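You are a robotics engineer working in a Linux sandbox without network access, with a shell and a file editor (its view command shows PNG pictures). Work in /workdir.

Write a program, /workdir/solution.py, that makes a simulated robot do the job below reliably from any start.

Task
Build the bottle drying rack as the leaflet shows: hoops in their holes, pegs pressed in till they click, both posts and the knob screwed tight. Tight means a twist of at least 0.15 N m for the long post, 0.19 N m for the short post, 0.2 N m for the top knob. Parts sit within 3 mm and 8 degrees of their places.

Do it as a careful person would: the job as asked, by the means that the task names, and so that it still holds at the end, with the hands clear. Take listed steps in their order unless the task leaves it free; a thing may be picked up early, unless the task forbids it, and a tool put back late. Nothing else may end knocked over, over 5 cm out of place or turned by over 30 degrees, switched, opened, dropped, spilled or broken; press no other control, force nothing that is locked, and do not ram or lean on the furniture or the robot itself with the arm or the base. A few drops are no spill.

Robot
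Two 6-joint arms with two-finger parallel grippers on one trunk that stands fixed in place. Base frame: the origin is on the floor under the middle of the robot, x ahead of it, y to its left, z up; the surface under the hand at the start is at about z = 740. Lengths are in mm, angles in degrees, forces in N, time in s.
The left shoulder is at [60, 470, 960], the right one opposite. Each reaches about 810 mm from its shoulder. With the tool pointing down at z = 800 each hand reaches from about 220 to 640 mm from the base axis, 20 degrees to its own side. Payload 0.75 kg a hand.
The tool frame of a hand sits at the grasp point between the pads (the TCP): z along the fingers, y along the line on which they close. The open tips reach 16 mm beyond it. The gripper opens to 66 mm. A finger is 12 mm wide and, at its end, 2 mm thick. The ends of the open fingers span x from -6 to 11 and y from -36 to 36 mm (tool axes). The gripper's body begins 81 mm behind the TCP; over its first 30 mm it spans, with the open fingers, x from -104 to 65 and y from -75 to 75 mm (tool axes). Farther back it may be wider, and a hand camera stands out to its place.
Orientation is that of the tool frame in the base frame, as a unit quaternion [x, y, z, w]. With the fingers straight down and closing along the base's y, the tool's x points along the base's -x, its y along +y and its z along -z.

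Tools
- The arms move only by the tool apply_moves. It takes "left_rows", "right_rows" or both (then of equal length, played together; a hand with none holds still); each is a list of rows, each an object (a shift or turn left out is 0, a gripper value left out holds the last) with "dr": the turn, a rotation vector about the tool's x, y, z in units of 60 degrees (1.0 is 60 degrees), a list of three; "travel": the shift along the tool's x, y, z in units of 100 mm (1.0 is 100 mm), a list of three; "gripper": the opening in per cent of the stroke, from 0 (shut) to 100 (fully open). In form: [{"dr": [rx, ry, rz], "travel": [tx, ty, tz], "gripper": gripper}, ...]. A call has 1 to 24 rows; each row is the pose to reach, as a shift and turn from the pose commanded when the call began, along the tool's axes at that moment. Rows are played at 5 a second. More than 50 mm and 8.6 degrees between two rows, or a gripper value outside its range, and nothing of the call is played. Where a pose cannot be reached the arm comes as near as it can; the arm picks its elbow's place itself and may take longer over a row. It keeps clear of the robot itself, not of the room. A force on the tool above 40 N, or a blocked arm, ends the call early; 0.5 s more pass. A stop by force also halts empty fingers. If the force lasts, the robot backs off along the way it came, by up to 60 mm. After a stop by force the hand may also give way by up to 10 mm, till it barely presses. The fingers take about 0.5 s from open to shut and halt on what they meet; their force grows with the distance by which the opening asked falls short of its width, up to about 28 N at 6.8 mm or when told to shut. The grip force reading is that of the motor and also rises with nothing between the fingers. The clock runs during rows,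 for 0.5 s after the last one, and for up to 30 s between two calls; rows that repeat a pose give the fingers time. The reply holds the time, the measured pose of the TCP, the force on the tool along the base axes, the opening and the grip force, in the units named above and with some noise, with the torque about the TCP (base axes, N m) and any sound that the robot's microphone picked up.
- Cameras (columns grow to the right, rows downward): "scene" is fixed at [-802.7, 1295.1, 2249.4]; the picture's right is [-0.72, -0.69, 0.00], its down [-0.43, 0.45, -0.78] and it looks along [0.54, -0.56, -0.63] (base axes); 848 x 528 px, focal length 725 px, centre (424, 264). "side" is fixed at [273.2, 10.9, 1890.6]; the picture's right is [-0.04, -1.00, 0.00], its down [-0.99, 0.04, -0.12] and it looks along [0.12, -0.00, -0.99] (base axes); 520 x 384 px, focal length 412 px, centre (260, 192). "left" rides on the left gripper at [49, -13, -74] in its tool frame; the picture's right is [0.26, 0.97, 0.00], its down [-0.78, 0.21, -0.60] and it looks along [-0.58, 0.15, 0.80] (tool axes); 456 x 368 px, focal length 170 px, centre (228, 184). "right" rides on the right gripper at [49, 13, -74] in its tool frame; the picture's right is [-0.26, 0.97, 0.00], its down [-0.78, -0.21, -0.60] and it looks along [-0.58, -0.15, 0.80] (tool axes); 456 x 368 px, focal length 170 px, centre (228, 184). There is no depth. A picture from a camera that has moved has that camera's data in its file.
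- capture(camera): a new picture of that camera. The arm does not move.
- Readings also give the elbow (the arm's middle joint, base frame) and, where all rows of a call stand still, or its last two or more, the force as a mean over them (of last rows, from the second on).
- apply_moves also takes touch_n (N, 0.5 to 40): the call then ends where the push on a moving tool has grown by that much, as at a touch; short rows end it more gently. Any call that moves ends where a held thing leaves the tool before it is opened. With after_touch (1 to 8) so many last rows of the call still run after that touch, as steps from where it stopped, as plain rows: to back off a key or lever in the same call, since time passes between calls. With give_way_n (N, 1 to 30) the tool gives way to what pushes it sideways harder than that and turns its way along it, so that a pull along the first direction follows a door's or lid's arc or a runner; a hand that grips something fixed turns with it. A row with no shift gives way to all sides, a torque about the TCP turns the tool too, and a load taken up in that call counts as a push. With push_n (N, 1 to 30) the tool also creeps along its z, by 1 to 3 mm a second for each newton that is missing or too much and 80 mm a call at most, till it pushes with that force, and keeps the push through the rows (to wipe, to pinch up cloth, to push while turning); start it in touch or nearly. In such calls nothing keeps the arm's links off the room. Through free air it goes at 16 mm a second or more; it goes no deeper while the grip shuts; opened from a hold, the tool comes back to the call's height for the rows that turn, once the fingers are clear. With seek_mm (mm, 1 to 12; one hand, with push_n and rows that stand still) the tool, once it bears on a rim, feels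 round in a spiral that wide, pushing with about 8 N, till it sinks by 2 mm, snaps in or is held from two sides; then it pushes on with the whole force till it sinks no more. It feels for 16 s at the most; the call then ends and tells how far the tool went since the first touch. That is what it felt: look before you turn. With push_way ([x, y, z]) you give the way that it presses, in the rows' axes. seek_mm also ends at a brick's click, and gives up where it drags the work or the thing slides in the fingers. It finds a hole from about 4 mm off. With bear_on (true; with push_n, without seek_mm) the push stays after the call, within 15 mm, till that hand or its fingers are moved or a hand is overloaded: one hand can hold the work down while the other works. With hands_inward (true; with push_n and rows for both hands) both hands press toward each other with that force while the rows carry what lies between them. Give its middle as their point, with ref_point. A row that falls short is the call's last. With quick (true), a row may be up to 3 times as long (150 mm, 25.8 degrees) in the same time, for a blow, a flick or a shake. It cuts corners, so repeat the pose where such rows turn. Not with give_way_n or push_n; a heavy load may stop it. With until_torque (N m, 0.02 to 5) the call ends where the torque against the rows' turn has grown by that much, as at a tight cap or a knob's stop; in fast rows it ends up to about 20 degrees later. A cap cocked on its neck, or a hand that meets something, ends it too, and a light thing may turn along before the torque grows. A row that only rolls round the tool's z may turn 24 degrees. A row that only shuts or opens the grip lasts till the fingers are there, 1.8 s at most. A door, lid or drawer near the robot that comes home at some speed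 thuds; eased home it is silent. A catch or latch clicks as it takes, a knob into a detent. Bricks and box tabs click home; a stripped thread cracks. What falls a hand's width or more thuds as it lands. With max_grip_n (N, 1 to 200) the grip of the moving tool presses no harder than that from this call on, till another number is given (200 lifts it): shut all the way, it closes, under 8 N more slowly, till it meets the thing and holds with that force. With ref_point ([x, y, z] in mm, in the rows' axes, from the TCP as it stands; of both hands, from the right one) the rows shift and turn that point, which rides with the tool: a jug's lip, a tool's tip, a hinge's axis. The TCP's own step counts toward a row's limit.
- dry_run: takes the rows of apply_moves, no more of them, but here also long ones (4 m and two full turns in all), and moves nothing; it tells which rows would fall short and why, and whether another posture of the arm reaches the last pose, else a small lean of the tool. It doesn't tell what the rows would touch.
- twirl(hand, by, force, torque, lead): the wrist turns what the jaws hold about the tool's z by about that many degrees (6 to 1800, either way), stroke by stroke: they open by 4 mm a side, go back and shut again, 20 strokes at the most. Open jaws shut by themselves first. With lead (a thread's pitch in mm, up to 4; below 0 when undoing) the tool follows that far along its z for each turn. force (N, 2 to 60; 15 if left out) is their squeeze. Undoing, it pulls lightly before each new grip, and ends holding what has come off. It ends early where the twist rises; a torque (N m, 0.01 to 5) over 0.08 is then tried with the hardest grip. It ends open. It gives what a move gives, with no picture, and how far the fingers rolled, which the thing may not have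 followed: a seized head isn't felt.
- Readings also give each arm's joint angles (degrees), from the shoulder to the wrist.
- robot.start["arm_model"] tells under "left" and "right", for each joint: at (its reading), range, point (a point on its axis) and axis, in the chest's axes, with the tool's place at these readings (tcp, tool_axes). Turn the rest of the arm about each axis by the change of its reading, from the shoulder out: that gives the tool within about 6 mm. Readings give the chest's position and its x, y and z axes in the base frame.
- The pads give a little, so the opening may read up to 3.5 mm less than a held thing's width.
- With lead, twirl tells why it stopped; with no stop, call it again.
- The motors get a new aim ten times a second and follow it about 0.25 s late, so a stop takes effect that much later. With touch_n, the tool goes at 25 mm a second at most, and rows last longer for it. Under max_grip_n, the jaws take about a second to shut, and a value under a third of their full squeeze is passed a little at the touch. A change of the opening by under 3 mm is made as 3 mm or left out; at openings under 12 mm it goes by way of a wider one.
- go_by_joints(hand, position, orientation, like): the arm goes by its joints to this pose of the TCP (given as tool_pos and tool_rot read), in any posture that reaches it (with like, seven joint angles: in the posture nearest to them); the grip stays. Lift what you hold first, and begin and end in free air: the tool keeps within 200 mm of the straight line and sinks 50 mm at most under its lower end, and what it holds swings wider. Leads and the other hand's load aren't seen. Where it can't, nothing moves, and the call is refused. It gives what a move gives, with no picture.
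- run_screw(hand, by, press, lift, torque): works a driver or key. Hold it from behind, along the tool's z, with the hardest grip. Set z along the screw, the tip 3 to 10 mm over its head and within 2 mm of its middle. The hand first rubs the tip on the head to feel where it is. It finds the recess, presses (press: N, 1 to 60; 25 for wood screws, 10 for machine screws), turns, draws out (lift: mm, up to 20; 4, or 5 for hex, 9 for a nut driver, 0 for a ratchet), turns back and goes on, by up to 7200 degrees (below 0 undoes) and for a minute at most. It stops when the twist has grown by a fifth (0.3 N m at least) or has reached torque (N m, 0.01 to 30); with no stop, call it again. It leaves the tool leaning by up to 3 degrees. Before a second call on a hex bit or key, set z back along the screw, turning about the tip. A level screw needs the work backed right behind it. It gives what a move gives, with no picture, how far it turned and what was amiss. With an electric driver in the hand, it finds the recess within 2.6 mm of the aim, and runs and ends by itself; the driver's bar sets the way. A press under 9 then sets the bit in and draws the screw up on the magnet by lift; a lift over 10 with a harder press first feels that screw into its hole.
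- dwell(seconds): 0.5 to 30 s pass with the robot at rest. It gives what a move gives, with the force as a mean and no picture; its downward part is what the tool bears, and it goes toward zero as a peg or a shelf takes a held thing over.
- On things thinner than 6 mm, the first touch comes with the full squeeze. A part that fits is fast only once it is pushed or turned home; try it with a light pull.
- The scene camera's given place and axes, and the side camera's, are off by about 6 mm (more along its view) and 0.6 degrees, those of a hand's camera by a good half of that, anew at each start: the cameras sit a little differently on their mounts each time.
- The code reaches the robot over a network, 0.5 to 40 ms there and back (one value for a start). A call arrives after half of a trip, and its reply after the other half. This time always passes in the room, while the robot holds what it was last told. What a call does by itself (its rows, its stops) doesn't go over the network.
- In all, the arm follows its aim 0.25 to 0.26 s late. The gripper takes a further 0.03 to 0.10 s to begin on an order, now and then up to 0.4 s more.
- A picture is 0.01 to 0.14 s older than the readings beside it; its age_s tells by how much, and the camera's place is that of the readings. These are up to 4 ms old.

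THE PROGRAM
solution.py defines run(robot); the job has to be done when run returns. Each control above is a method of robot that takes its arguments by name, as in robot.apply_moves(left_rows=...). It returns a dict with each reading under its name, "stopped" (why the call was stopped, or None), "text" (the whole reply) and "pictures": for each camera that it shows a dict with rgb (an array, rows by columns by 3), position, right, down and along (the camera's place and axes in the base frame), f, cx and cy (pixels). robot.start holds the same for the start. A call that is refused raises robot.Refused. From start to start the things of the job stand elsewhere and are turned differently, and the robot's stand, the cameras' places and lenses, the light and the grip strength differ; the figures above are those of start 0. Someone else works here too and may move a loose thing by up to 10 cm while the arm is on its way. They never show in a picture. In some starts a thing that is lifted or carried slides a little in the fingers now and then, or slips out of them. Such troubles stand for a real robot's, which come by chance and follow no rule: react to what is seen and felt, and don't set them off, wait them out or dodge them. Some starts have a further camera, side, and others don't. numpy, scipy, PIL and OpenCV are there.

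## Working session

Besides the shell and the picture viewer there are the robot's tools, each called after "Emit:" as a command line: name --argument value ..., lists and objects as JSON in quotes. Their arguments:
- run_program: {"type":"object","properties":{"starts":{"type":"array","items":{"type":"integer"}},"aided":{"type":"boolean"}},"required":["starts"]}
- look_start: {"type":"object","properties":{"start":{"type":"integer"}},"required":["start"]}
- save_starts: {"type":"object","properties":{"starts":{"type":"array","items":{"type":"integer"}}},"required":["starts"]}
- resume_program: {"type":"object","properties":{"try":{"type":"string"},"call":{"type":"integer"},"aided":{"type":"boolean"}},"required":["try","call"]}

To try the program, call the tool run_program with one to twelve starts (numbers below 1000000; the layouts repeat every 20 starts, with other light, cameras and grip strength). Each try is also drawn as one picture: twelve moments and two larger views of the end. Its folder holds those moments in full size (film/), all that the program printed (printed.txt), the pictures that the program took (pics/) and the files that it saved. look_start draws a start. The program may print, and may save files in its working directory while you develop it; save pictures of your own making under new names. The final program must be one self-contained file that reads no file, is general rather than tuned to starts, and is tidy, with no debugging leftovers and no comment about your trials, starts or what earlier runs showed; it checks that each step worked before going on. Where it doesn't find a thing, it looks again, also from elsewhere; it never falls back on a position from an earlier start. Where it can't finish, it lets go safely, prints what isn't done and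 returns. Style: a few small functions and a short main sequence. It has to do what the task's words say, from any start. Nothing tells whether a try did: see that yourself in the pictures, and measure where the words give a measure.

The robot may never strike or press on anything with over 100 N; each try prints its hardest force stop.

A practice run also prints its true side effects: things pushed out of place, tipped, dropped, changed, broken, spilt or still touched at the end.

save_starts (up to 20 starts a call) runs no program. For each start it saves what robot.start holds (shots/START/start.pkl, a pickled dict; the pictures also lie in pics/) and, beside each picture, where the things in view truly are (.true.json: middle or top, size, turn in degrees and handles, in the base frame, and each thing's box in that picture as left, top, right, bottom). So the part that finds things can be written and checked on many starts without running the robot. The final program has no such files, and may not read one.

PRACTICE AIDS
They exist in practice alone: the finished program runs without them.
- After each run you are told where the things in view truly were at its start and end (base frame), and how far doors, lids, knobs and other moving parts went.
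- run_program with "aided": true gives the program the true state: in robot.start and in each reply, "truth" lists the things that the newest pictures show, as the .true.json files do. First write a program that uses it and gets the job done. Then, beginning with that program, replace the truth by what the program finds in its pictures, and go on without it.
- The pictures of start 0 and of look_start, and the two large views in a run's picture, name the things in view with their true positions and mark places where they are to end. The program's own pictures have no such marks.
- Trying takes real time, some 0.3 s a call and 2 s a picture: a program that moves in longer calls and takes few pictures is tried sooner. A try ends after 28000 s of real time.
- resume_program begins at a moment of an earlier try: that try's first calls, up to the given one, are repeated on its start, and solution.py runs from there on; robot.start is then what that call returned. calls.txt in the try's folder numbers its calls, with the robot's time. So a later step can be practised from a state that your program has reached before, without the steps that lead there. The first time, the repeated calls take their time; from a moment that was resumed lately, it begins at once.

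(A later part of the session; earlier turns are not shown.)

```bash
cd /workdir && cat src/30_vision.py src/35_search.py
```

```text
# ------------------------------------------------------------------ vision

HUES = {"teal": (150, 198, .2, .45), "green": (70, 140, .2, .5), "orange": (8, 38, .3, .6),
        "yellow": (38, 62, .35, .65), "blue": (205, 240, .2, .35), "wood": (14, 52, .15, .3),
        "olive": (55, 160, .12, .25)}
CAMERA_PLAY = (.5, .5, .5, .15, .15, .15)
STEADY = (.2, .2, .2, .05, .05, .05)
ON_TABLE = (15, 15, .3, .1, .1, 8)
RESTING = (8, 8, 1.5, .3, .3, 8)


class Picture:
    """A hand camera's picture, with the camera's pose and a mask of the hand's own fingers."""

    def __init__(self, data, arm):
        self.data, self.arm, self.joints, self.opening = data, arm, arm.joints, arm.opening
        self.rgb = np.asarray(data["rgb"], np.float32)
        self.hsv = cv2.cvtColor(self.rgb / 255, cv2.COLOR_RGB2HSV)
        self.f, self.centre = data["f"], np.array([data["cx"], data["cy"]]) - 0.5
        self.place()

    def place(self):
        """Takes the camera's pose and the fingers' mask from the arm's calibration."""
        self.pose, self.tints = self.arm.camera(self.joints), {}
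        blind = np.zeros(self.rgb.shape[:2], np.uint8)
        for piece in finger_pieces(self.opening):
            seen = carry(inv(self.arm.mount), piece)
            cv2.fillConvexPoly(blind, cv2.convexHull(self.pixels(seen[seen[:, 2] > 5]).astype(np.int32)), 1)
        blind[-40:] = 1
        self.blind = cv2.dilate(blind, np.ones((3, 3))) > 0

    def pixels(self, points):
        """The pixels of points given in the camera's axes."""
        return points[..., :2] / np.maximum(points[..., 2:], 1) * self.f + self.centre

    def project(self, points):
        return self.pixels(carry(inv(self.pose), points))

    def tint(self, colour):
        """How well each pixel goes with a colour, from 0 to 1."""
        if colour not in self.tints:
            self.tints[colour] = self.match(colour).astype(np.float32)
        return self.tints[colour]

    def match(self, colour):
        hue, strength, light = np.moveaxis(self.hsv, 2, 0)
        if colour in HUES:
            low, high, pale, rich = HUES[colour]
            return (ramp(hue, low - 6, low + 6) * ramp(hue, high + 6, high - 6)
                    * ramp(strength, pale, rich) * ramp(light, .06, .14)
                    * (ramp(self.blueness() - self.arm.cast, .2, .5) if colour == "blue" else 1))
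        if colour == "glossy teal":  # its wall mirrors the table
            return np.maximum(self.tint("teal"), self.tint("olive") * ramp(strength, .6, .45))
        if colour == "white":
            return ramp(strength, .4, .2) * ramp(light, .25, .4)
        if colour == "paper":
            return ramp(strength, .36, .22)
        if colour == "black":
            return ramp(light, .45, .2)
        if colour == "slate":
            return ramp(self.blueness(), -.25, -.1) * ramp(strength, .6, .4)
        blueness = self.blueness() - self.arm.cast
        return ramp(blueness, -.36, -.22) * ramp(blueness, -.02, -.07) * ramp(strength, .45, .3)

    def blueness(self):
        smooth = cv2.GaussianBlur(self.rgb, (0, 0), 0.7) + 2
        return np.log(smooth[..., 2] / smooth[..., 0])


def sample(image, places):
    places = places.astype(np.float32)
    return cv2.remap(image, places[..., 0], places[..., 1], cv2.INTER_LINEAR,
                     borderMode=cv2.BORDER_REPLICATE)


def paint(picture, scene):
    """Draws the scene's pieces from far to near. Returns the drawing and the pieces' hulls."""
    view = inv(picture.pose)
    pieces = [(carry(view @ thing.pose, points), colour, thing)
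              for thing in scene for points, colour in thing.shape]
    pieces.sort(key=lambda piece: (piece[1] not in FLAT, -norm(piece[0].mean(0))))
    drawing, hulls = np.full(picture.blind.shape, -1, np.int32), []
    for points, colour, thing in pieces:
        points = points[points[:, 2] > 8]
        if len(points) > 2:
            pixels = picture.pixels(points)
            order = cv2.convexHull(pixels.astype(np.float32), returnPoints=False)[:, 0]
            cv2.fillConvexPoly(drawing, np.round(pixels[order] * 16).astype(np.int32),
                               len(hulls), shift=4)
            hulls.append((points[order], pixels[order], colour, thing))
    drawing[picture.blind] = len(hulls)
    return drawing, hulls


def trace(points, pixels, size):
    """Evenly spaced points on a hull's outline that lie in the picture, with their normals."""
    sides = np.roll(pixels, -1, 0) - pixels
    lengths = norm(sides, axis=1) + 1e-9
    ends = np.cumsum(lengths)
    along = np.arange(1, ends[-1], 2.5 if ends[-1] < 500 else 5)
    side = np.searchsorted(ends, along)
    share = (1 - (ends[side] - along) / lengths[side])[:, None]
    places = pixels[side] + share * sides[side]
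    start, end = points[side], np.roll(points, -1, 0)[side]
    share = share * start[:, 2:] / (share * start[:, 2:] + (1 - share) * end[:, 2:])
    normals = sides[side, ::-1] * [1, -1] / lengths[side, None]
    inside = ((places > 4) & (places < np.array(size[::-1]) - 5)).all(1)
    return (start + share * (end - start))[inside], places[inside], normals[inside]


def outline(picture, scene, wanted):
    """Where the wanted things' edges should show: {(thing, colour): (points, pixels, normals)}."""
    drawing, hulls = paint(picture, scene)
    colours = np.array([hull[2] for hull in hulls] + ["hand", "room"])
    found = {}
    for index, (points, pixels, colour, thing) in enumerate(hulls):
        if thing in wanted:
            points, places, normals = trace(points, pixels, drawing.shape)
            inner, outer, beyond = (drawing[tuple(np.round(places + d * normals).astype(int).T[::-1])]
                                    for d in (-1, 1.5, 3))
            shows = ((inner == index) & (outer < index) & (beyond < len(hulls))
                     & (colours[outer] != colour) & (colours[beyond] != colour))
            if shows.any():
                found.setdefault((thing, colour), []).append(
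                    np.c_[carry(picture.pose, points), places, normals][shows])
    return {key: np.split(np.concatenate(rows), [3, 5], axis=1) for key, rows in found.items()}


def find_edges(picture, colour, places, normals, reach):
    """How far along each normal the colour ends, and whether it clearly does."""
    steps = np.arange(-reach - 2, reach + 2.1, 0.5)
    lines = places[:, None] + steps[None, :, None] * normals[:, None]
    profile = sample(picture.rgb, lines)
    contrast = norm(profile[:, 2:-6] - profile[:, 6:-2], axis=2)
    tint = sample(picture.tint(colour), lines)
    drop = tint[:, 1:-7] - tint[:, 7:-1]
    if colour in PLAIN:
        score = .4 * drop + .6 * ramp(contrast, 0, 35) + contrast / 600
    else:
        score = drop * (.5 + .5 * ramp(contrast, 0, 40)) + contrast / 1000
    rows = np.arange(len(places))
    best = np.argmax(score * (1 - 0.3 * (steps[4:-4] / reach) ** 2), axis=1)
    near = profile[rows[:, None], best[:, None] + np.arange(9)]
    slopes = np.einsum("nkc,nc->nk", near[:, :-1] - near[:, 1:], near[:, 1] - near[:, 7])
    slopes = np.maximum(slopes, 0) ** 2
    fine = slopes @ (np.arange(8) / 2 - 1.75) / (slopes.sum(1) + 1e-9)
    return steps[4:-4][best] + fine, score[rows, best] > 0.3


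def edge_slopes(picture, points, normals, frame):
    """How the points move along their normals, in pixels, per mm and degree of the frame."""
    seen = carry(inv(picture.pose), points)
    depth = seen[:, 2:]
    slope = np.c_[normals, -(normals * seen[:, :2]).sum(1, keepdims=True) / depth] * picture.f / depth
    slope = slope @ picture.pose[:3, :3].T @ frame[:3, :3]
    return np.c_[slope, np.radians(np.cross(carry(inv(frame), points), slope))]


def fit(pictures, scene, loose, fixed=(), reaches=(8, 5, 3, 2, 2), play=CAMERA_PLAY):
    """Moves the loose things and the cameras till the outlines lie on the pictures' edges.

    loose maps a thing to (frame, doubt): how far it may shift and turn in that frame.
    Returns for each loose or fixed thing the share of its outline that matches, and its length.
    """
    movers = {**loose, **{picture: (picture.pose, play) for picture in pictures}}
    column = {mover: slice(6 * i, 6 * i + 6) for i, mover in enumerate(movers)}
    starts = {mover: inv(frame) @ mover.pose for mover, (frame, _) in movers.items()}
    prior = np.concatenate([doubt for _, doubt in movers.values()]) ** -2.0
    moves = np.zeros(len(prior))
    for reach in reaches:
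        rows, misses, tally = [np.zeros((0, len(moves)))], [[]], {t: {} for t in (*loose, *fixed)}
        for picture in pictures:
            for (thing, colour), (points, places, normals) in outline(picture, scene, tally).items():
                miss, clear = find_edges(picture, colour, places, normals, reach)
                tally[thing].setdefault(colour, []).extend(clear & (abs(miss) < 1))
                slopes = np.zeros((len(miss), len(moves)))
                for mover, sign in ((picture, -1), (thing, 1)):
                    if mover in movers:
                        slopes[:, column[mover]] = sign * edge_slopes(picture, points, normals, movers[mover][0])
                rows.append(slopes[clear])
                misses.append(miss[clear])
        moves += robust_step(np.concatenate(rows), np.concatenate(misses), prior, moves, reach)
        for mover, (frame, _) in movers.items():
            mover.pose = frame @ to_pose(moves[column[mover]]) @ starts[mover]
    return {thing: match_share(list(hits.values())) for thing, hits in tally.items()}


def match_share(groups):
    """The share of an outline that matches, small parts of it counting for more, and its length."""
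    lengths = np.array([len(group) for group in groups])
    shares = np.array([np.mean(group) for group in groups])
    return float(shares @ lengths ** 0.5 / max(sum(lengths ** 0.5), 1)), int(lengths.sum())


def robust_step(slopes, misses, prior, moves, reach):
    step = np.zeros(len(moves))
    for scale in np.array([.6, .4, .25, .2]) * reach:
        weights = 1 / (1 + ((misses - slopes @ step) / scale) ** 2) ** 2 / max(.7, reach / 4) ** 2
        step = np.linalg.solve(slopes.T @ (slopes * weights[:, None]) + np.diag(prior),
                               slopes.T @ (weights * misses) - prior * moves)
    return step


def about(thing, doubt):
    """A thing's doubt, taken about its origin along the room's axes."""
    return {thing: (shift(*thing.pose[:3, 3]), doubt)}


GRID = 3.0
ALIKE = {"grey": ["white"], "paper": ["white"], "glossy teal": ["teal", "green"]}


def probes(shape):
    """Points that should show the shape's colours, with their weights."""
    found = []
    for points, colour in shape:
        middle = (points.min(0) + points.max(0)) / 2
        if colour in FLAT:
            for spot in block(*[np.linspace(-1, 1, 4)] * 2, [0]):
                edge, rim = middle * (1, 1, 0) + spot * (points - middle).max(0), np.trunc(spot)
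                found.append((edge - 10 * rim + (0, 0, middle[2]), colour, 0.5))
                found += [(edge + 10 * rim, "wood", 0.3)] * int(rim.any())
        elif colour != "steel":
            axis = np.linalg.svd(points - middle, full_matrices=False)[2][0]
            count = int(((points - middle) @ axis).max() / 12)
            found += [(middle + axis * 10 * i, colour, 1.0) for i in range(-count, count + 1)]
    return found


def layer(views, colour, height, xs, ys, slack):
    """Seen from above: how well each place at that height has the colour, in all views."""
    places = np.stack(np.broadcast_arrays(xs[None], ys[:, None], height), axis=2)
    total, count = 0.02, 0.1
    for picture, free in views:
        seen = carry(inv(picture.pose), places)
        pixels = picture.pixels(seen)
        inside = (abs(pixels - picture.centre) < picture.centre).all(2) & (seen[..., 2] > 40)
        weight = inside * sample(free, pixels) * ramp(norm(seen, axis=2), 900, 300)
        total, count = total + weight * sample(picture.tint(colour), pixels), count + weight
    wide = 2 * int(slack / GRID) + 1
    view = (total / count).astype(np.float32)
    if colour in ("grey", "orange"):
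        view = cv2.morphologyEx(view, cv2.MORPH_TOPHAT, np.ones((17, 17)))
    return cv2.GaussianBlur(cv2.dilate(view, np.ones((wide, wide))), (0, 0), 0.7 + slack / GRID / 2)


def search(pictures, shape, stance, yaws, area, known=(), slack=0.0, count=3):
    """The poses in the area (x, x, y, y) at which the shape's colours fit best, best first.

    Where known things of a like colour cover the pictures, these do not count.
    """
    alike = {"paper", *(colour for _, colour in shape), *ALIKE.get(shape[0][1], ())}
    known = [Thing(t.name, [piece for piece in t.shape if piece[1] in alike], t.pose) for t in known]
    views = [(picture, np.float32(paint(picture, known)[0] < 0)) for picture in pictures]
    marks = [(carry(stance, point), colour, weight) for point, colour, weight in probes(shape)]
    border = int(max(norm(mark[0][:2]) for mark in marks) / GRID) + 2
    xs, ys = (np.arange(low - border * GRID, high + border * GRID, GRID) for low, high in (area[:2], area[2:]))
    rows, columns = len(ys) - 2 * border, len(xs) - 2 * border
    layers, scores = {}, np.zeros((len(yaws), rows, columns), np.float32)
    for point, colour, weight in marks:
        key = colour, 4 * round(point[2] / 4)
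        if key not in layers:
            layers[key] = layer(views, *key, xs, ys, slack)
        for score, yaw in zip(scores, yaws):
            x, y = np.round(carry(turn(z=yaw), point)[:2] / GRID).astype(int) + border
            score += weight * layers[key][y:y + rows, x:x + columns]
    best, found = scores.max(0) / sum(mark[2] for mark in marks), []
    for _ in range(count):
        y, x = np.unravel_index(best.argmax(), best.shape)
        pose = shift(xs[x + border], ys[y + border]) @ turn(z=yaws[scores[:, y, x].argmax()]) @ stance
        found.append((float(best[y, x]), pose))
        cv2.circle(best, (int(x), int(y)), 8, -1, -1)
    return found
```

```bash
cd /workdir && cat src/40_arm.py src/45_calibration.py src/50_world.py
```

```text
# ------------------------------------------------------------------ arms

UPPER_ARM, FOREARM, HAND = 305.9, 300.0, 199.7
JOINT_RANGE = np.array([(-170, 170), (-88, 78), (24, 160), (-150, 150), (12, 122), (-170, 170)])
JOINT_FRICTION = np.array([0.36, 0.72, 0.47, 0.1, 0.12, 0.38])
MOUNTS = {"left": (48.5, -13, -73.5, -31.15, -24.0, 72.42),
          "right": (48.5, 13, -73.5, -25.68, -33.35, 100.82)}
STROKE = 66.0
JAW_ROOM = 16.0


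class Arm:
    """One arm. Poses given to it and read from it are true ones, once it is calibrated."""

    def __init__(self, robot, name):
        self.robot, self.name = robot, name
        self.side = 1 if name == "left" else -1
        self.shoulder = np.add(robot.start["chest position"], robot.start["arm_model"][name]["point"][1])
        self.offsets = np.zeros(6)
        self.mount = to_pose(MOUNTS[name])
        self.cast = 0.0         # the camera's colour cast
        self.held = self.grasp = None
        self.home = shift(300, 440 * self.side, 1030) @ downward(0)
        self.read(robot.start)
        self.command = self.joints + self.sag(self.joints)

    def forward(self, joints):
        waist, shoulder, elbow, twist, pitch, roll = joints
        return (shift(*self.shoulder) @ turn(z=waist) @ turn(y=shoulder) @ shift(z=UPPER_ARM)
                @ turn(y=elbow) @ shift(z=FOREARM) @ turn(z=twist) @ turn(y=pitch)
                @ shift(z=HAND) @ turn(z=roll))

    def inverse(self, pose):
        wrist = pose[:3, 3] - HAND * pose[:3, 2] - self.shoulder
        bend = (wrist @ wrist - UPPER_ARM ** 2 - FOREARM ** 2) / (2 * UPPER_ARM * FOREARM)
        elbow = np.arccos(np.clip(bend, -1, 1))
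        shoulder = (np.arctan2(norm(wrist[:2]), wrist[2])
                    - np.arctan2(FOREARM * np.sin(elbow), UPPER_ARM + FOREARM * np.cos(elbow)))
        arm = [bearing(wrist), np.degrees(shoulder), np.degrees(elbow)]
        hand = (turn(z=arm[0]) @ turn(y=arm[1] + arm[2]))[:3, :3].T @ pose[:3, :3]
        return np.r_[arm, bearing(hand[:, 2]), lean(hand), bearing(hand[2] * [-1, 1, 0])]

    def posture(self, pose):
        """The joint readings at which the hand is truly in a pose."""
        return self.inverse(pose) - self.offsets

    def true_pose(self, joints):
        return self.forward(joints + self.offsets)

    @property
    def pose(self):
        return self.true_pose(self.joints)

    def camera(self, joints):
        return self.true_pose(joints) @ self.mount

    def reaches(self, pose, margin=0.0):
        joints = self.posture(pose)
        return bool(((joints > JOINT_RANGE[:, 0] + margin) & (joints < JOINT_RANGE[:, 1] - margin)).all())

    def heading(self, point):
        return bearing(np.subtract(point[:2], self.shoulder[:2]))

    def read(self, reply):
        pose = shift(*reply[self.name + "_tool_pos"])
        pose[:3, :3] = Rotation.from_quat(reply[self.name + "_tool_rot"]).as_matrix()
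        self.joints = self.inverse(pose)
        self.opening = reply[self.name + "_opening"]
        self.force = np.array(reply[self.name + "_contact_force"])
        self.reply = reply

    def call(self, control, **arguments):
        try:
            self.read(getattr(self.robot, control)(**arguments))
        except self.robot.Refused as reason:
            raise Trouble(f"the {self.name} arm refused {control}: {reason}")
        return self.reply

    def move(self, steps, gripper=None):
        """Plays steps (shift and turn from the commanded pose) and keeps track of the command."""
        rows = [{"travel": (step[:3] / 100).tolist(), "dr": (step[3:] / 60).tolist()} for step in steps]
        if gripper is not None:
            rows[0]["gripper"] = 100 * min(gripper / STROKE, 1)
        self.call("apply_moves", **{self.name + "_rows": rows})
        self.command = self.inverse(self.forward(self.command) @ to_pose(steps[-1]))
        if self.reply["stopped"]:
            self.command = self.joints + self.sag(self.joints)
            raise Trouble(f"the {self.name} arm was stopped: {self.reply['stopped']}")

    @staticmethod
    def sag(joints):
        """How far the command has to lead each joint to bear the arm's weight."""
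        upper, fore, hand = np.sin(np.radians(np.cumsum(joints[[1, 2, 4]])))
        return -np.array([0, 1.1 * upper + 0.5 * fore, 0.55 * fore + 0.2 * hand, 0, 0.4 * hand, 0])

    def lead(self):
        """The part of the command's lead that friction accounts for."""
        return np.clip(self.command - self.joints - self.sag(self.joints), -JOINT_FRICTION, JOINT_FRICTION)

    def play(self, poses, gripper=None):
        """Aims at the poses in turn, leading each joint by its sag and friction."""
        joints, lead, steps = self.joints, self.lead(), []
        for first in range(0, len(poses), 24):
            origin, steps = inv(self.forward(self.command)), []
            for target in map(self.posture, poses[first:first + 24]):
                moving = abs(target - joints) > 0.06
                lead = np.where(moving, np.sign(target - joints) * JOINT_FRICTION, lead)
                joints = np.where(moving, target, joints)
                steps.append(to_six(origin @ self.forward(joints + self.sag(joints) + lead)))
            self.move(steps, gripper)

    def run(self, poses, gripper=None):
        """Goes through poses in free air and eases to a halt."""
        poses = [self.pose, *poses]
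        poses[-1:] = [between(poses[-2], poses[-1], share) for share in (.65, .93, 1)]
        self.play(poses[1:], gripper)
        self.command = self.joints + self.sag(self.joints) + self.lead()

    def glide(self, goal, pace=30.0, gripper=None):
        self.run(line(self.pose, goal, pace), gripper)

    def settle(self, goal, within=1.5, tip=0.0):
        """Goes to a pose, and again while the point that far along the fingers is off it."""
        for _ in range(5):
            self.glide(goal, pace=6)
            if norm((self.pose - goal)[:3] @ (0, 0, tip, 1) * (1, 1, 0.4)) < within:
                break

    def press(self, goal, force, done=lambda: False):
        """Pushes straight down to a pose in small steps, till that takes a force or it is done."""
        for depth in np.arange(min(self.pose[2, 3] - goal[2, 3] - 3, 30), -30, -2.5):
            self.play([shift(z=depth) @ goal] * 2)
            if done() or self.force[2] > force or self.pose[2, 3] < goal[2, 3]:
                break

    def relax(self):
        """Stops pressing."""
        self.play([self.pose] * 2)

    def roll(self, angle, feed=0.0):
        count = int(abs(angle) / 23) + 1
        steps = np.linspace(0, [0, 0, feed, 0, 0, angle], count + 1)[1:]
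        self.move(steps)

    def grip(self, opening):
        self.move(np.zeros((3, 6)), opening)

    def look(self):
        return Picture(self.robot.capture(camera=self.name)["pictures"][self.name], self)


# ------------------------------------------------------------------ calibration

def view_pose(arm, target, height, roll=0.0, tilt=0.0):
    """A pose that high over the target, from which the camera sees it clear of the fingers."""
    for tilt in np.arange(tilt, 50, 5):
        distance = height / np.cos(np.radians(tilt))
        pose = shift(*target) @ downward(arm.heading(target), tilt, roll) @ shift(distance / 12, 0, -distance)
        if arm.reaches(pose, margin=10):
            return pose
    raise Trouble(f"the {arm.name} arm cannot look at {np.round(target)}")


def sight_fingers(arm, pictures):
    """Finds the camera's place on the hand from the fingers, which all pictures share."""
    blend = Picture({**pictures[0].data, "rgb": np.mean([picture.rgb for picture in pictures], axis=0)}, arm)
    blend.pose, blend.blind = arm.mount, np.zeros_like(blend.blind)
    pieces = [(piece, "black") for piece in finger_pieces(pictures[0].opening)]
    tips, roots = Thing("tips", pieces[:2], np.eye(4)), Thing("roots", pieces[2:], np.eye(4))
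    quality = fit([blend], [tips, roots], {}, [tips], (16, 12, 8, 5, 3, 2, 2), (4, 4, 8, .5, .5, .5))
    if quality[tips][0] < 0.6:
        raise Trouble(f"the {arm.name} camera does not show the fingers")
    arm.mount = blend.pose
    return blend, np.concatenate([piece for piece, _ in tips.shape])


def sight_base(picture, base):
    """Finds the base in one picture and poses the camera to agree. Returns where it seems to be."""
    for _, pose in search([picture], base.shape, shift(z=TABLE), np.arange(0, 360, 4),
                          (250, 720, -300, 300), slack=6, count=2):
        seen, trial = Thing(base.name, base.shape, pose), copy.copy(picture)
        share, length = fit([trial], [seen], {}, [seen], (12, 10, 8, 5, 3, 2, 2), (20, 20, 20, 4, 4, 4))[seen]
        if share > 0.7 and length > 180:
            base.pose = pose if base.pose is None else base.pose
            picture.pose = base.pose @ inv(pose) @ trial.pose
            return pose[:3, 3]
    return None


def gather_views(arm, base):
    """Pictures of the base from all sorts of postures."""
    views, target = [], None
    guesses = itertools.cycle([(450, 30), (520, 60), (400, -40), (500, -80)])
    postures = [(300, 0, 0), (210, 60, 0), (280, 100, 10), (200, 15, 30), (210, -50, 0), (280, -90, 0)]
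    for height, roll, tilt in postures * 2:
        if target is None:
            height, (x, y) = 300, next(guesses) * np.array([1, arm.side])
        else:
            x, y = min(target[0], 520), target[1]
        arm.glide(view_pose(arm, (x, y, TABLE), height, -arm.side * roll, tilt))
        picture = arm.look()
        seen = sight_base(picture, base)
        if seen is not None:
            views.append(picture)
            target = seen
        if len(views) == len(postures):
            break
    if len(views) < 4:
        raise Trouble(f"the {arm.name} camera does not find the rack base")
    return views


def solve_offsets(views, fingers, scene):
    """Fits the joints' offsets and the cameras' mounts to views that agree with the scene."""
    marks = np.array([carry(thing.pose, points.mean(0)) for thing in scene for points, _ in thing.shape[:13]])
    sightings = []
    for view in views:
        seen = carry(inv(view.pose), marks)
        near = (abs(view.pixels(seen) - view.centre) < view.centre).all(1) & (norm(seen, axis=1) < 650)
        sightings.append((view, marks[near], view.pixels(seen[near])))

    def misses(guess):
        move = shift(*guess[:2]) @ turn(z=guess[2])
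        found = [guess[:3] / 100]
        for (arm, (blend, tips)), own in zip(fingers.items(), guess[3:].reshape(-1, 12)):
            arm.offsets, arm.mount = own[:6], blend.pose @ to_pose(own[6:])
            found += [own / np.repeat([3, 3, 3, 0.6], 3),
                      blend.pixels(carry(inv(arm.mount), tips)) - blend.project(tips)]
        for view, points, pixels in sightings:
            found.append(view.pixels(carry(inv(view.arm.camera(view.joints)) @ move, points)) - pixels)
        return np.concatenate([part.ravel() for part in found])

    best = least_squares(misses, np.zeros(3 + 12 * len(fingers)), loss="soft_l1", f_scale=0.7).x
    quality = np.median(abs(misses(best)))
    for thing in scene:
        thing.pose = shift(*best[:2]) @ turn(z=best[2]) @ thing.pose
    return quality


# ------------------------------------------------------------------ what is on the table

class Part(Thing):
    """A part of the rack. Its origin is at its foot, its seat is its pose on the base."""

    def __init__(self, name, shape, period, width, hold, rest):
        super().__init__(name, shape)
        self.period = period  # it looks the same after such a turn about its axis
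        self.width = width    # its thickness between the fingers
        self.hold = hold      # the TCP's height over its foot when it is held upright
        self.rest = rest      # its axis' height when it lies on its side
        self.seat = None

    @property
    def middle(self):
        return np.array([0, 0, HUB / 2 if self.period == 90 else self.hold * 0.6])


class Bench:
    """The arms and all that is known of the table."""

    def __init__(self, robot):
        self.left, self.right = Arm(robot, "left"), Arm(robot, "right")
        self.base, self.leaflet = Thing("rack base", base_shape()), Thing("leaflet", leaflet_shape())
        self.mat, self.insert = Thing("mat", tray_shape(*MAT_HALF)), Thing("insert", tray_shape(*INSERT_HALF))
        self.hoops = [Part("hoop", hoop_shape(), 180, 11, 75, 5) for _ in HOOP_SLOTS]
        self.pegs = {colour: [Part(f"{colour} peg", peg_shape(colour), 10, 12, length - 10, 8) for _ in range(3)]
                     for colour, length in PEG_LENGTH.items()}
        self.posts = [Part(name, post_shape(name), 10, 26, top - 8, 13) for name, top in POST_BODY.items()]
        self.crowns = [Part(f"{colour} crown", crown_shape(colour), 90, 31, 18.5, None) for colour in CROWN_ARM]
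        self.knob = Part("top knob", knob_shape(), 10, 32, 25, 16)
        self.area = None

    @property
    def parts(self):
        return [*self.hoops, *self.pegs["orange"], *self.pegs["green"], *self.crowns, self.knob, *self.posts]

    def arm_for(self, part):
        return self.right if part in (*self.posts, *self.crowns, self.knob) else self.left

    def half(self, arm):
        """The part of the table that an arm searches, as (x, x, y, y)."""
        near, _, right, left = self.area
        return (near, 780, -100, left) if arm is self.left else (near, 780, right, 100)

    def scene(self, *without):
        """All things that have been found, with those on the base or in a hand put in place."""
        for part in self.parts:
            if part.seat is not None:
                part.pose = self.base.pose @ part.seat
        for arm in (self.left, self.right):
            if arm.held:
                arm.held.pose = arm.pose @ inv(arm.grasp)
        things = [self.base, self.leaflet, self.mat, self.insert, *self.parts]
        return [thing for thing in things if thing.pose is not None and thing not in without]

    def ground(self, point):
        """The height of the surface at a point."""
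        for thing, half, top in ((self.base, BASE_HALF, FLOOR), (self.mat, MAT_HALF, 5), (self.insert, INSERT_HALF, 5)):
            if thing.pose is not None and (abs(carry(inv(thing.pose), point)[:2]) < half).all():
                return TABLE + top
        return TABLE

    def obstacles(self, *without, over=TABLE):
        points = np.concatenate([carry(thing.pose, thing.skin) for thing in self.scene(*without)])
        return cKDTree(points[points[:, 2] > over + 5], balanced_tree=False)


def gap(obstacles, poses, points, enough=20.0):
    """How near these points of the tool frame come to the obstacles in any of the poses."""
    moved = np.concatenate([carry(pose, points) for pose in poses])
    moved = moved[moved[:, 2] < obstacles.maxes[2] + enough]
    return obstacles.query(moved, distance_upper_bound=enough)[0].min(initial=enough)


def stances(part, floor):
    """The ways a part may stand or lie, each with the turns to try and its look-alikes."""
    yield shift(z=floor), np.arange(0, part.period, 10 if part.period == 10 else 6), [np.eye(4)]
    if part.rest:
        middle = part.middle[2]
        ends = [np.eye(4), shift(z=2 * middle) @ turn(y=180)]
        yield shift(-middle, 0, floor + part.rest) @ turn(y=90), np.arange(0, 360, 8), ends


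def locate(bench, part, pictures, area):
    """Searches the pictures for a part, standing or lying. Returns whether it is there."""
    scene, best, part.pose = bench.scene(part), (0.0, None), None
    for stance, yaws, variants in stances(part, TABLE + 3):
        for score, pose in search(pictures, part.shape, stance, yaws, area, scene):
            for variant in variants if score > 0.35 else ():
                part.pose = shift(z=bench.ground(carry(pose, part.middle)) - TABLE - 3) @ pose @ variant
                trials = [copy.copy(picture) for picture in pictures]
                share, length = fit(trials, scene + [part], about(part, RESTING), (), (6, 5, 4, 3, 2, 2))[part]
                best = max(best, (share * ramp(length, 20, 60) * score ** 0.5, part.pose), key=lambda b: b[0])
        if best[0] > 0.7:
            break
    part.quality = best[0]
    part.pose = best[1] if best[0] > 0.5 else None
    return part.pose is not None


def table_area(pictures):
    """The table top's extent as (x, x, y, y)."""
    xs, ys = np.arange(120, 800, 4.0), np.arange(-800, 800, 4.0)
    wood = layer([(picture, np.float32(~picture.blind)) for picture in pictures], "wood", TABLE, xs, ys, 0)
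    wood = cv2.morphologyEx(np.uint8(wood > 0.8), cv2.MORPH_OPEN, np.ones((3, 3)))
    _, _, boxes, _ = cv2.connectedComponentsWithStats(wood)
    x, y, wide, long, _ = max(boxes[1:], key=lambda box: box[4])
    return xs[x], xs[x + wide - 1], ys[y], ys[y + long - 1]


def place_fixtures(bench, pictures):
    """Finds the leaflet and the two trays, and the tray's tint in each camera."""
    foot = [(block((0, 100), (-210, 210), (0, 1)), "paper")]
    bench.leaflet.pose = search(pictures, foot, shift(z=TABLE), np.arange(-40, 40, 2), (520, 820, -300, 300),
                                [bench.base])[0][1]
    for arm, tray, area in ((bench.left, bench.insert, (300, 600, 120, 540)),
                            (bench.right, bench.mat, (300, 600, -580, -200))):
        own = [picture for picture in pictures if picture.arm is arm]
        tray.pose = search(own, tray.shape, shift(z=TABLE), np.arange(0, 180, 3), area, [bench.base])[0][1]
        fit(own, bench.scene(), about(tray, ON_TABLE), [bench.base], (8, 5, 3))
        inside = [picture.blueness()[paint(picture, [tray])[0] == 0] for picture in own]
        arm.cast = float(np.median(np.concatenate(inside)))


def survey(bench):
    """Calibrates both arms on the base and finds everything on the table."""
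    sweeps = {bench.right: [(430, -520, 280, -90), (560, -430, 260, -40), (380, -330, 240, 0),
                            (560, -230, 260, -20), (400, -150, 260, 60), (580, -60, 260, 0)],
              bench.left: [(420, 400, 290, 60), (450, 280, 290, 0), (430, 200, 290, -50)]}
    views, pictures, fingers = [], [], {}
    for arm in sweeps:
        arm.glide(arm.home, gripper=STROKE)
    for arm, sweep in sweeps.items():
        own = gather_views(arm, bench.base)
        views += own
        for x, y, height, roll in sweep[::-1]:
            arm.glide(view_pose(arm, (x, y, TABLE), height, roll))
            own.append(arm.look())
        arm.glide(arm.home)
        fingers[arm] = sight_fingers(arm, own)
        pictures += own
    if solve_offsets(views, fingers, [bench.base]) > 0.5:
        raise Trouble("the views of the base do not agree")
    for picture in pictures:
        picture.place()
    bench.area = table_area(pictures)
    place_fixtures(bench, pictures)
    for part in bench.parts:
        arm = bench.arm_for(part)
        locate(bench, part, [picture for picture in pictures if picture.arm is arm], bench.half(arm))
```

```bash
cd /workdir && cat src/60_handling.py src/65_base.py dev/build.py dev/hooks.py dev/p0.py dev/p1.py dev/off.py dev/ds.py dev/mont.py
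```

```text
# ------------------------------------------------------------------ moving among things

IN_HAND = (2.5, .5, 2, .7, 4, .7)


def load_skin(arm, opening):
    """The surface of the hand and of what it holds, in the tool frame."""
    held = [carry(inv(arm.grasp), arm.held.skin)] if arm.held else []
    return np.concatenate([hand_skin(opening), *held])


def swing(arm, start, goal):
    """Poses on the way from start to goal by the joints."""
    first, last = arm.posture(start), arm.posture(goal)
    for count in itertools.count(int(abs(last - first).max() / 14) + 1):
        poses = [arm.true_pose(joints) for joints in np.linspace(first, last, count + 1)]
        steps = np.array([to_six(inv(a) @ b) for a, b in zip(poses, poses[1:])])
        if norm(steps[:, :3], axis=1).max() < 32 and norm(steps[:, 3:], axis=1).max() < 6.5:
            return poses[1:]


def raised(arm, pose, height):
    """The pose lifted to a height, and drawn in or out as far as the arm needs."""
    for reach in sorted(range(-200, 120, 10), key=abs):
        moved = carry(turn(z=arm.heading(pose[:3, 3])), (reach, 0, max(height - pose[2, 3], 0)))
        if arm.reaches(shift(*moved) @ pose, margin=2):
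            return shift(*moved) @ pose
    return pose


def travel(bench, arm, goal, gripper=None):
    """Goes to a pose over the lowest way that keeps clear of everything."""
    obstacles, points = bench.obstacles(arm.held), load_skin(arm, max(arm.opening, gripper or 0))[::2]
    start, ways = arm.pose, []

    def room(poses):
        lowest = min(carry(pose, points)[:, 2].min() for pose in poses)
        return min(gap(obstacles, poses, points), lowest - TABLE)

    ends = 0.8 * room([start, goal])
    for height in range(int(min(start[2, 3], goal[2, 3])), 1160, 25):
        first, last = raised(arm, start, height), raised(arm, goal, height)
        up, across, down = line(start, first, 20), swing(arm, first, last), line(last, goal, 20)
        spare = min(room(up + down) - min(ends, 10), room(across) - 16)
        ways.append((spare, up + across + down))
        if spare >= 0:
            break
    spare, poses = max(ways, key=lambda way: way[0])
    if spare < 0 and room(poses) < min(4, ends):
        raise Trouble(f"the {arm.name} arm finds no clear way")
    arm.run(poses, gripper)


def park(bench, arm):
    if norm(arm.pose[:3, 3] - arm.home[:3, 3]) > 30:
        travel(bench, arm, arm.home)


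def glance(bench, arm, thing, earlier=(), reaches=(7, 5, 3, 2, 2)):
    """Measures a thing, and what the hand holds, in a new picture, which it returns."""
    picture, scene = arm.look(), bench.scene()
    loose = about(thing, ON_TABLE if thing is bench.base else RESTING)
    if arm.held:
        loose[arm.held] = (arm.pose, IN_HAND)
    before = thing.pose
    matches = fit([*earlier, picture], scene, loose, (), reaches, STEADY)
    if matches[thing][0] < 0.45:
        thing.pose = before
        raise Moved(thing)
    if arm.held and matches[arm.held][0] > 0.4:
        arm.grasp = inv(arm.held.pose) @ arm.pose
    return picture


# ------------------------------------------------------------------ choosing grips

def grasps(part, tilts):
    """The hand's poses in a part's axes, each with a cost, the cheapest first."""
    found = []
    for tilt, flip, back in itertools.product(tilts, (0, 180), (0, 5, 10)):
        if back == 0 or tilt > 25 and part.rest:
            heading, offset = (90 if part.period == 180 else 0), (2.5 if part.period == 90 else 0)
            grasp = shift(z=part.hold) @ downward(heading, tilt, flip) @ shift(-offset, 0, -back)
            found.append(((min(tilt, 45) / 15) ** 1.5 + flip / 180 + back / 5, grasp))
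    return sorted(found, key=lambda option: option[0])


def turned(part, pose):
    """All the poses in which the part looks as it does in this one."""
    return [pose @ turn(z=angle) for angle in range(0, 360, max(part.period, 15))]


def awkwardness(arm, hand):
    _, _, elbow, twist, pitch, roll = arm.posture(hand)
    return abs(twist) / 40 + abs(roll) / 120 + 3 * ramp(pitch, 35, 12) + 3 * ramp(elbow, 45, 24)


def best_turn(arm, part, pose, grasp, room, lift):
    """The cost and the turn of a resting part for which the hand gets to it best."""
    obstacles, ground = room
    points, options, best = hand_skin(part.width + JAW_ROOM), [], (np.inf, None)
    for variant in turned(part, pose):
        hand = variant @ grasp
        if (arm.reaches(hand, 4) and (points @ hand[2, :3]).min() + hand[2, 3] > ground + 1.5
                and arm.reaches(hand @ shift(z=-30), 2) and arm.reaches(shift(z=lift) @ hand, 2)):
            options.append((awkwardness(arm, hand), variant))
    for cost, variant in sorted(options, key=lambda option: option[0]):
        if cost < best[0]:
            clear = gap(obstacles, [variant @ grasp @ shift(z=-back) for back in (0, 25, 50)], points, 14)
            if clear > 4 and cost + (14 - clear) / 2 < best[0]:
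                best = cost + (14 - clear) / 2, variant
    return best


def plan(bench, arm, part, start, goals, tilts):
    """How to take a part from start to the first goal that works: (start, grasp, goal) or None."""
    def room(pose):
        ground = bench.ground(carry(pose, part.middle))
        return bench.obstacles(part, over=ground), ground

    here = room(start)
    grips = [(cost, grasp, functools.cache(functools.partial(best_turn, arm, part, start, grasp, here, 25)))
             for cost, grasp in grasps(part, tilts)]
    for goal in goals:
        best, there = (np.inf, None), room(goal)
        for cost, grasp, take in grips:
            if cost < best[0] and cost + take()[0] < best[0]:
                effort, end = best_turn(arm, part, goal, grasp, there, 35)
                if cost + take()[0] + effort < best[0]:
                    best = cost + take()[0] + effort, (take()[1], grasp, end)
        if best[1]:
            return best[1]
    return None


# ------------------------------------------------------------------ drawing the base within reach
# Places on the table are complex numbers here; the base's pose is (centre, facing).

PIVOT = 140.0  # the radius of gyration of the base's friction
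CELL = 4.0


def flat(points):
    points = np.asarray(points, float)
    return points[..., 0] + 1j * points[..., 1]


def overreach(bench, centre, facing):
    """How far the hoops' slots, the pegs' slots and the stud lie beyond easy reach."""
    def distance(arm, place):
        return abs(centre + facing * place - flat(arm.shoulder))

    hoops = [np.minimum(*(distance(bench.left, flat(slot) + tilt) for tilt in (60j, -60j))) - 570
             for slot in HOOP_SLOTS]
    pegs = [distance(bench.left, flat(slot)) - 635 for slots in PEG_SLOTS.values() for slot in slots]
    return np.maximum([np.max(hoops, 0), np.max(pegs, 0), 2 * (distance(bench.right, flat(STUD)) - 525)], 0)


def free_space(bench):
    """A function that tells how far the base's outline is from other things and the table's edge."""
    taken = np.ones((400, 250), np.uint8)
    taken[:, :int(bench.area[0] / CELL)] = 0
    for thing in bench.scene(bench.base, *(part for part in bench.parts if part.seat is not None)):
        points = carry(thing.pose, thing.skin)
        cells = np.int32(np.round((points[points[:, 2] < TABLE + 60, :2] + (0, 800)) / CELL))
        if len(cells):
            cv2.fillConvexPoly(taken, cv2.convexHull(cells), 0)
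    space = (cv2.distanceTransform(taken, cv2.DIST_L2, 5) - cv2.distanceTransform(1 - taken, cv2.DIST_L2, 5)) * CELL
    corners = flat([(1, 1), (-1, 1), (-1, -1), (1, -1)] * np.array(BASE_HALF))
    rim = np.concatenate([np.linspace(a, b, int(abs(b - a) / 20), endpoint=False)
                          for a, b in zip(corners, np.roll(corners, 1))])

    def clearance(centre, facing):
        cells = (centre[..., None] + facing[..., None] * rim + 800j) / CELL + (.5 + .5j)
        return space[np.int32(cells.imag).clip(0, 399), np.int32(cells.real).clip(0, 249)].min(-1)

    return clearance


def pulled(centre, facing, handle, move):
    """The base's pose after a point of it has been drawn along a straight line."""
    angle = np.angle(facing * handle / move)
    swung = 2 * np.arctan(np.tan(angle / 2) * np.exp(-abs(move * handle) / (PIVOT ** 2 + abs(handle) ** 2)))
    after = facing * np.exp(1j * (swung - angle))
    return centre + move + (facing - after) * handle, after


def free_handles(bench):
    """The empty sockets and the stud."""
    places = [(x, y + side) for x, y in HOOP_SLOTS[::2] for side in (-25, 25)]
    places += [*PEG_SLOTS["orange"], *PEG_SLOTS["green"], STUD]
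    seats = [part.seat[:2, 3] for part in bench.parts if part.seat is not None]
    return flat([place for place in places if all(norm(seat - place) > 30 for seat in seats)])


def best_pulls(bench, stage):
    """Looks a few pulls ahead. Returns the first pulls (handle, move) that help, best first."""
    def cost(centre, facing):
        strain = overreach(bench, centre, facing)
        return strain[stage] + 0.25 * strain[stage + 1:].sum(0)

    clearance, handles = free_space(bench), free_handles(bench)[:, None, None]
    moves = np.exp(1j * np.radians(np.arange(0, 360, 15)))[:, None] * np.arange(12, 170, 12)
    centre, facing = flat([bench.base.place]), flat([bench.base.pose[:, 0]])
    now, firsts, found = cost(centre, facing)[0], None, {}
    for depth in range(1, 5):
        centre, facing = centre[:, None, None, None], facing[:, None, None, None]
        margin = np.minimum(clearance(centre, facing) - 2, 14)
        grips = centre + facing * handles + np.stack([0 * moves, moves])[:, None, None]
        reach = np.min([abs(grips - flat(arm.shoulder)).max(0) for arm in (bench.left, bench.right)], 0)
        centre, facing = pulled(centre, facing, handles, moves)
        clear = np.logical_and.accumulate((clearance(centre, facing) >= margin) & (reach < 660), axis=-1)
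        node, handle, way, length = np.nonzero(clear & (abs(moves) > 20))
        centre, facing = centre[node, handle, way, length], facing[node, handle, way, length]
        firsts = np.c_[handles[handle, 0, 0], moves[way, length]] if firsts is None else firsts[node]
        costs = cost(centre, facing) + 5 * depth + abs(firsts[:, 1]) / 100
        order = np.argsort(costs)
        for index in order[:300]:
            if costs[index] < min(now, found.get(tuple(firsts[index]), now)):
                found[tuple(firsts[index])] = costs[index]
        if len(order) == 0 or costs[order[0]] < 5 * depth + 6:
            break
        kinds = np.c_[centre.real // 40, centre.imag // 40, np.angle(facing, True) // 12][order]
        keep = order[np.sort(np.unique(kinds, axis=0, return_index=True)[1])[:30]]
        centre, facing, firsts = centre[keep], facing[keep], firsts[keep]
    return sorted(found, key=found.get)
"""build.py [test.py]: joins src/ into solution.py; with a test file, adds the dev hooks and that file."""
import sys,glob
code=''.join(open(f).read() for f in sorted(glob.glob('/workdir/src/*.py')))
open('/workdir/dev/lib.py','w').write(code)
if len(sys.argv)>1:
    code+='\n'+open('/workdir/dev/hooks.py').read()+'\n'+open(sys.argv[1]).read()
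open('/workdir/solution.py','w').write(code)
import pickle, time, traceback, sys
np.set_printoptions(precision=1,suppress=True,linewidth=200)
_LOGF=[None]
def log(*a):
    if _LOGF[0] is None: _LOGF[0]=open('log.txt','w')
    print(*a,file=_LOGF[0],flush=True)
class Rec:
    """records calls"""
    def __init__(s,robot): s._r=robot; s.start=robot.start; s.Refused=robot.Refused; s.calls=[('start',{},robot.start)]; s.truth=robot.start.get('truth')
    def __getattr__(s,n):
        def f(**k):
            r=getattr(s._r,n)(**k); s.calls.append((n,k,r))
            if r.get('truth'): s.truth=r['truth']
            return r
        return f
    def save(s): pickle.dump(s.calls,open('log.pkl','wb'))
from ds import *
def bench(s):
    f=f'/workdir/dev/cache/start{s}.pkl'
    if not os.path.exists(f):
        C=pickle.load(open(f'/workdir/runs/{runname(s)}log.pkl','rb')); st={k:v for k,v in C[-1][2].items() if k!='pictures'}; pickle.dump({**{k:v for k,v in C[0][2].items() if k!='pictures'},**st},open(f,'wb'))
    class R: start=pickle.load(open(f,'rb'))
    B=Bench(R); cal,poses,B.area=pickle.load(open(f'/workdir/dev/cache/cal{s}.pkl','rb'))
    for a,c in zip((B.left,B.right),cal): a.offsets,a.mount,a.cast=c
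    for t,p in zip((B.base,B.leaflet,B.mat,B.insert),poses): t.pose=p
    for p,q in zip(B.parts,pickle.load(open(f'/workdir/dev/cache/parts{s}.pkl','rb'))): p.pose=q
    return B
if __name__=='__main__':
  for s in range(20):
    B=bench(s); pts=np.concatenate([carry(t.pose,t.skin) for t in (B.mat,B.insert,B.leaflet)]); pts=pts[pts[:,2]<770][::3]; ob=pts[:,0]+1j*pts[:,1]; ob=ob[abs(ob.imag)<420]
    X,Y,W=np.meshgrid(np.arange(280,600,10),np.arange(-140,200,10),np.arange(-270,-30,6)); c=(X+1j*Y).ravel(); u=np.exp(1j*np.radians(W.ravel()))
    SL,SR=60+470j,60-470j
    pg=np.max([abs(c+u*complex(*p)-SL)-(660 if k=='orange' else 650) for k in PEG_SLOTS for p in PEG_SLOTS[k]],0)
    hp=np.max([np.minimum(abs(c+u*(complex(*p)+85j)-SL),abs(c+u*(complex(*p)-85j)-SL))-575 for p in HOOP_SLOTS],0)
    sd=abs(c+u*complex(*STUD)-SR)-530
    edge=np.min([(c+u*complex(a*180,b*90)).real for a in(-1,1) for b in(-1,1)],0)-B.area[0]
    out=''
    for name,cost in (('all',np.max([pg,hp,sd*2],0)),('h+p',np.maximum(pg,hp)),('p+t',np.maximum(pg,sd*2))):
        for i in np.argsort(cost+1e3*(edge<5)):
            l=(ob-c[i])/u[i]
            if np.maximum(abs(l.real)-180,abs(l.imag)-90).min()>10: break
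        out+=' | %s %4.0f (%d,%d,%d) sd%4.0f'%(name,cost[i],c[i].real,c[i].imag,np.angle(u[i],1),sd[i])
    print('%2d'%s,xyw(B.base.pose)[[0,1,3]].round(),out)
from p0 import *
for s in map(int,sys.argv[1:]):
    B=bench(s); out=''; t0=time.time()
    for part in (B.knob,B.posts[1]):
        if part.place[1]>B.mat.place[1]+110: part.pose=None
    for stage,(parts,slots) in enumerate(((B.hoops,HOOP_SLOTS),(B.pegs['orange']+B.pegs['green'],PEG_SLOTS['orange']+PEG_SLOTS['green']),([],[]))):
        n=0
        while n<8:
            c,u=flat([B.base.place]),flat([B.base.pose[:,0]])
            if overreach(B,c,u)[stage][0]<=0: break
            pl=best_pulls(B,stage)
            if not pl: break
            c,u=pulled(c,u,*pl[0]); B.base.pose=shift(c[0].real,c[0].imag,740)@turn(z=np.angle(u[0],1)); n+=1
        c,u=flat([B.base.place]),flat([B.base.pose[:,0]])
        out+=' | %d pulls %s over %.0f'%(n,xyw(B.base.pose)[[0,1,3]].round().astype(int),overreach(B,c,u)[stage][0])
        for p,sl in zip(parts,slots): p.seat=shift(*sl,18)
    print('%2d'%s,out,round(time.time()-t0),flush=True)
"""offline helpers"""
import sys,pickle,time,glob; sys.path.insert(0,'/workdir/dev')
from lib import *
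import lib
np.set_printoptions(precision=1,suppress=True,linewidth=200)
def load(run):
    C=pickle.load(open(glob.glob(f'/workdir/runs/{run}*/log.pkl')[0] if not run.endswith('.pkl') else run,'rb'))
    class R: start=C[0][2]
    global B; B=lib.B=Bench(R); A={'left':B.left,'right':B.right}; P=[]; truth={}
    for i,(n,k,r) in enumerate(C):
        if 'left_tool_pos' in r:
            for a in A.values(): a.read(r)
        if n=='capture' and k['camera'] in A:
            a=A[k['camera']]; p=Picture(r['pictures'][a.name],a); p.n=i; p.truth=r.get('truth'); P.append(p)
    return C,A,P
def draw(p,scene,k=2,edges=False):
    im=cv2.resize(p.rgb.astype(np.uint8),None,fx=k,fy=k,interpolation=cv2.INTER_CUBIC)
    for (t,c),(pts,pl,nr) in outline(p,scene,set(scene)).items():
        miss,clear=find_edges(p,c,pl,nr,2)
        for q,m,cl in zip(pl,miss,clear):
            cv2.circle(im,tuple(np.round(((q+.5)*k-.5)*16).astype(int)),10,(255,0,255) if cl and abs(m)<1 else (255,0,0),-1,cv2.LINE_AA,4)
    cs,_=cv2.findContours(cv2.resize(p.blind.astype(np.uint8),None,fx=k,fy=k,interpolation=cv2.INTER_NEAREST),cv2.RETR_LIST,cv2.CHAIN_APPROX_NONE)
    cv2.drawContours(im,cs,-1,(0,255,255),1)
    cv2.putText(im,str(getattr(p,'n','')),(3,14),0,.5,(255,255,0),1)
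    return im
def show(ims,cols=3,name='a'):
    h=max(i.shape[0] for i in ims); w=max(i.shape[1] for i in ims)
    M=np.zeros((h*((len(ims)+cols-1)//cols),w*min(cols,len(ims)),3),np.uint8)
    for i,im in enumerate(ims):
        if im.ndim==2: im=np.repeat((np.clip(im,0,1)*255).astype(np.uint8)[...,None],3,2)
        M[(i//cols)*h:(i//cols)*h+im.shape[0],(i%cols)*w:(i%cols)*w+im.shape[1]]=im
    cv2.imwrite(f'/workdir/view/{name}.png',M[...,::-1])
def xyw(pose): return np.r_[pose[:3,3],bearing(pose[:,0]),lean(pose)]
def calibrated(run):
    C,A,P=load(run); base=B.base; views=[]
    for p in P:
        if sum(v.arm is p.arm for v in views)<6 and sight_base(p,base) is not None: views.append(p)
    B.fingers={a:sight_fingers(a,[p for p in views if p.arm is a]) for a in A.values()}
    solve_offsets(views,B.fingers,[base])
    for p in P: p.place()
    return C,A,P,base
def truths(C,name): return [t for t in C[0][2]['truth'] if t['name']==name]
def crop(p,pt,r=40,k=3,im=None):
    u=p.project(np.array(pt,float)); im=p.rgb if im is None else im
    return cv2.resize(cv2.getRectSubPix(im.astype(np.float32),(2*r,2*r),(float(u[0]),float(u[1]))),None,fx=k,fy=k,interpolation=cv2.INTER_CUBIC).clip(0,255).astype(np.uint8)
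def visible(p,pt):
    s=carry(inv(p.pose),pt); u=p.pixels(s)
    return s[2]>30 and (abs(u-p.centre)<p.centre-8).all() and not p.blind[int(u[1]),int(u[0])]
from off import *
import os
def runname(s): return f'007_start{s}/' if s in (0,2,3,4,5,6,7,8) else f'013_start{s}/'
def get(s):
    """calibrated bench + pictures (calibration cached)"""
    f=f'/workdir/dev/cache/cal{s}.pkl'; os.makedirs('/workdir/dev/cache',exist_ok=True)
    run=f'/workdir/runs/{runname(s)}log.pkl'
    if not os.path.exists(f):
        C,A,P,base=calibrated(run); B=lib.B
        B.area=table_area(P); place_fixtures(B,P)
        pickle.dump(([(a.offsets,a.mount,a.cast) for a in A.values()],[t.pose for t in (B.base,B.leaflet,B.mat,B.insert)],B.area),open(f,'wb'))
    C,A,P=load(run); B=lib.B; cal,poses,B.area=pickle.load(open(f,'rb'))
    for a,c in zip(A.values(),cal): a.offsets,a.mount,a.cast=c
    for t,p in zip((B.base,B.leaflet,B.mat,B.insert),poses): t.pose=p
    for p in P: p.place()
    return B,C,P
TN={'hoop':'lid hoop','orange peg':'short orange peg','green peg':'long green peg'}
def gauge(B,C):
    tb=truths(C,'rack base')[0]; return shift(*tb['centre'][:2],740)@turn(z=tb['yaw'])@inv(B.base.pose)
def perr(B,C,part):
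    if part.pose is None: return 999
    c=carry(gauge(B,C)@part.pose,(0,0,39.5 if part.name=='short post' else 0)); return min(norm(c[:2]-t['centre'][:2]) for t in truths(C,TN.get(part.name,part.name)))
if __name__=='__main__':
  for s in map(int,sys.argv[1:]):
    B,C,P=get(s); out=''
    for part in B.parts:
        arm=B.arm_for(part); locate(B,part,[p for p in P if p.arm is arm],B.half(arm)); d=perr(B,C,part)
        out+=' %.2f%s'%(part.quality,'(d%.0f)'%d if d>6 else '')
    pickle.dump([p.pose for p in B.parts],open(f'/workdir/dev/cache/parts{s}.pkl','wb'))
    print(s,out,flush=True)
import sys
from PIL import Image, ImageDraw
def mont(files,out,cols=4,scale=1.0,crop=None):
    ims=[Image.open(f).convert('RGB') for f in files]
    if crop: ims=[i.crop(crop) for i in ims]
    w,h=int(ims[0].width*scale),int(ims[0].height*scale)
    M=Image.new('RGB',(w*min(cols,len(ims)),h*((len(ims)+cols-1)//cols)))
    for i,(im,f) in enumerate(zip(ims,files)):
        im=im.resize((w,h),Image.LANCZOS); ImageDraw.Draw(im).text((3,3),f.split('/')[-1],fill=(255,255,0))
        M.paste(im,((i%cols)*w,(i//cols)*h))
    M.save(out)
if __name__=='__main__':
    mont(sys.argv[3:],'/workdir/view/a.png',int(sys.argv[1]),float(sys.argv[2]))
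```

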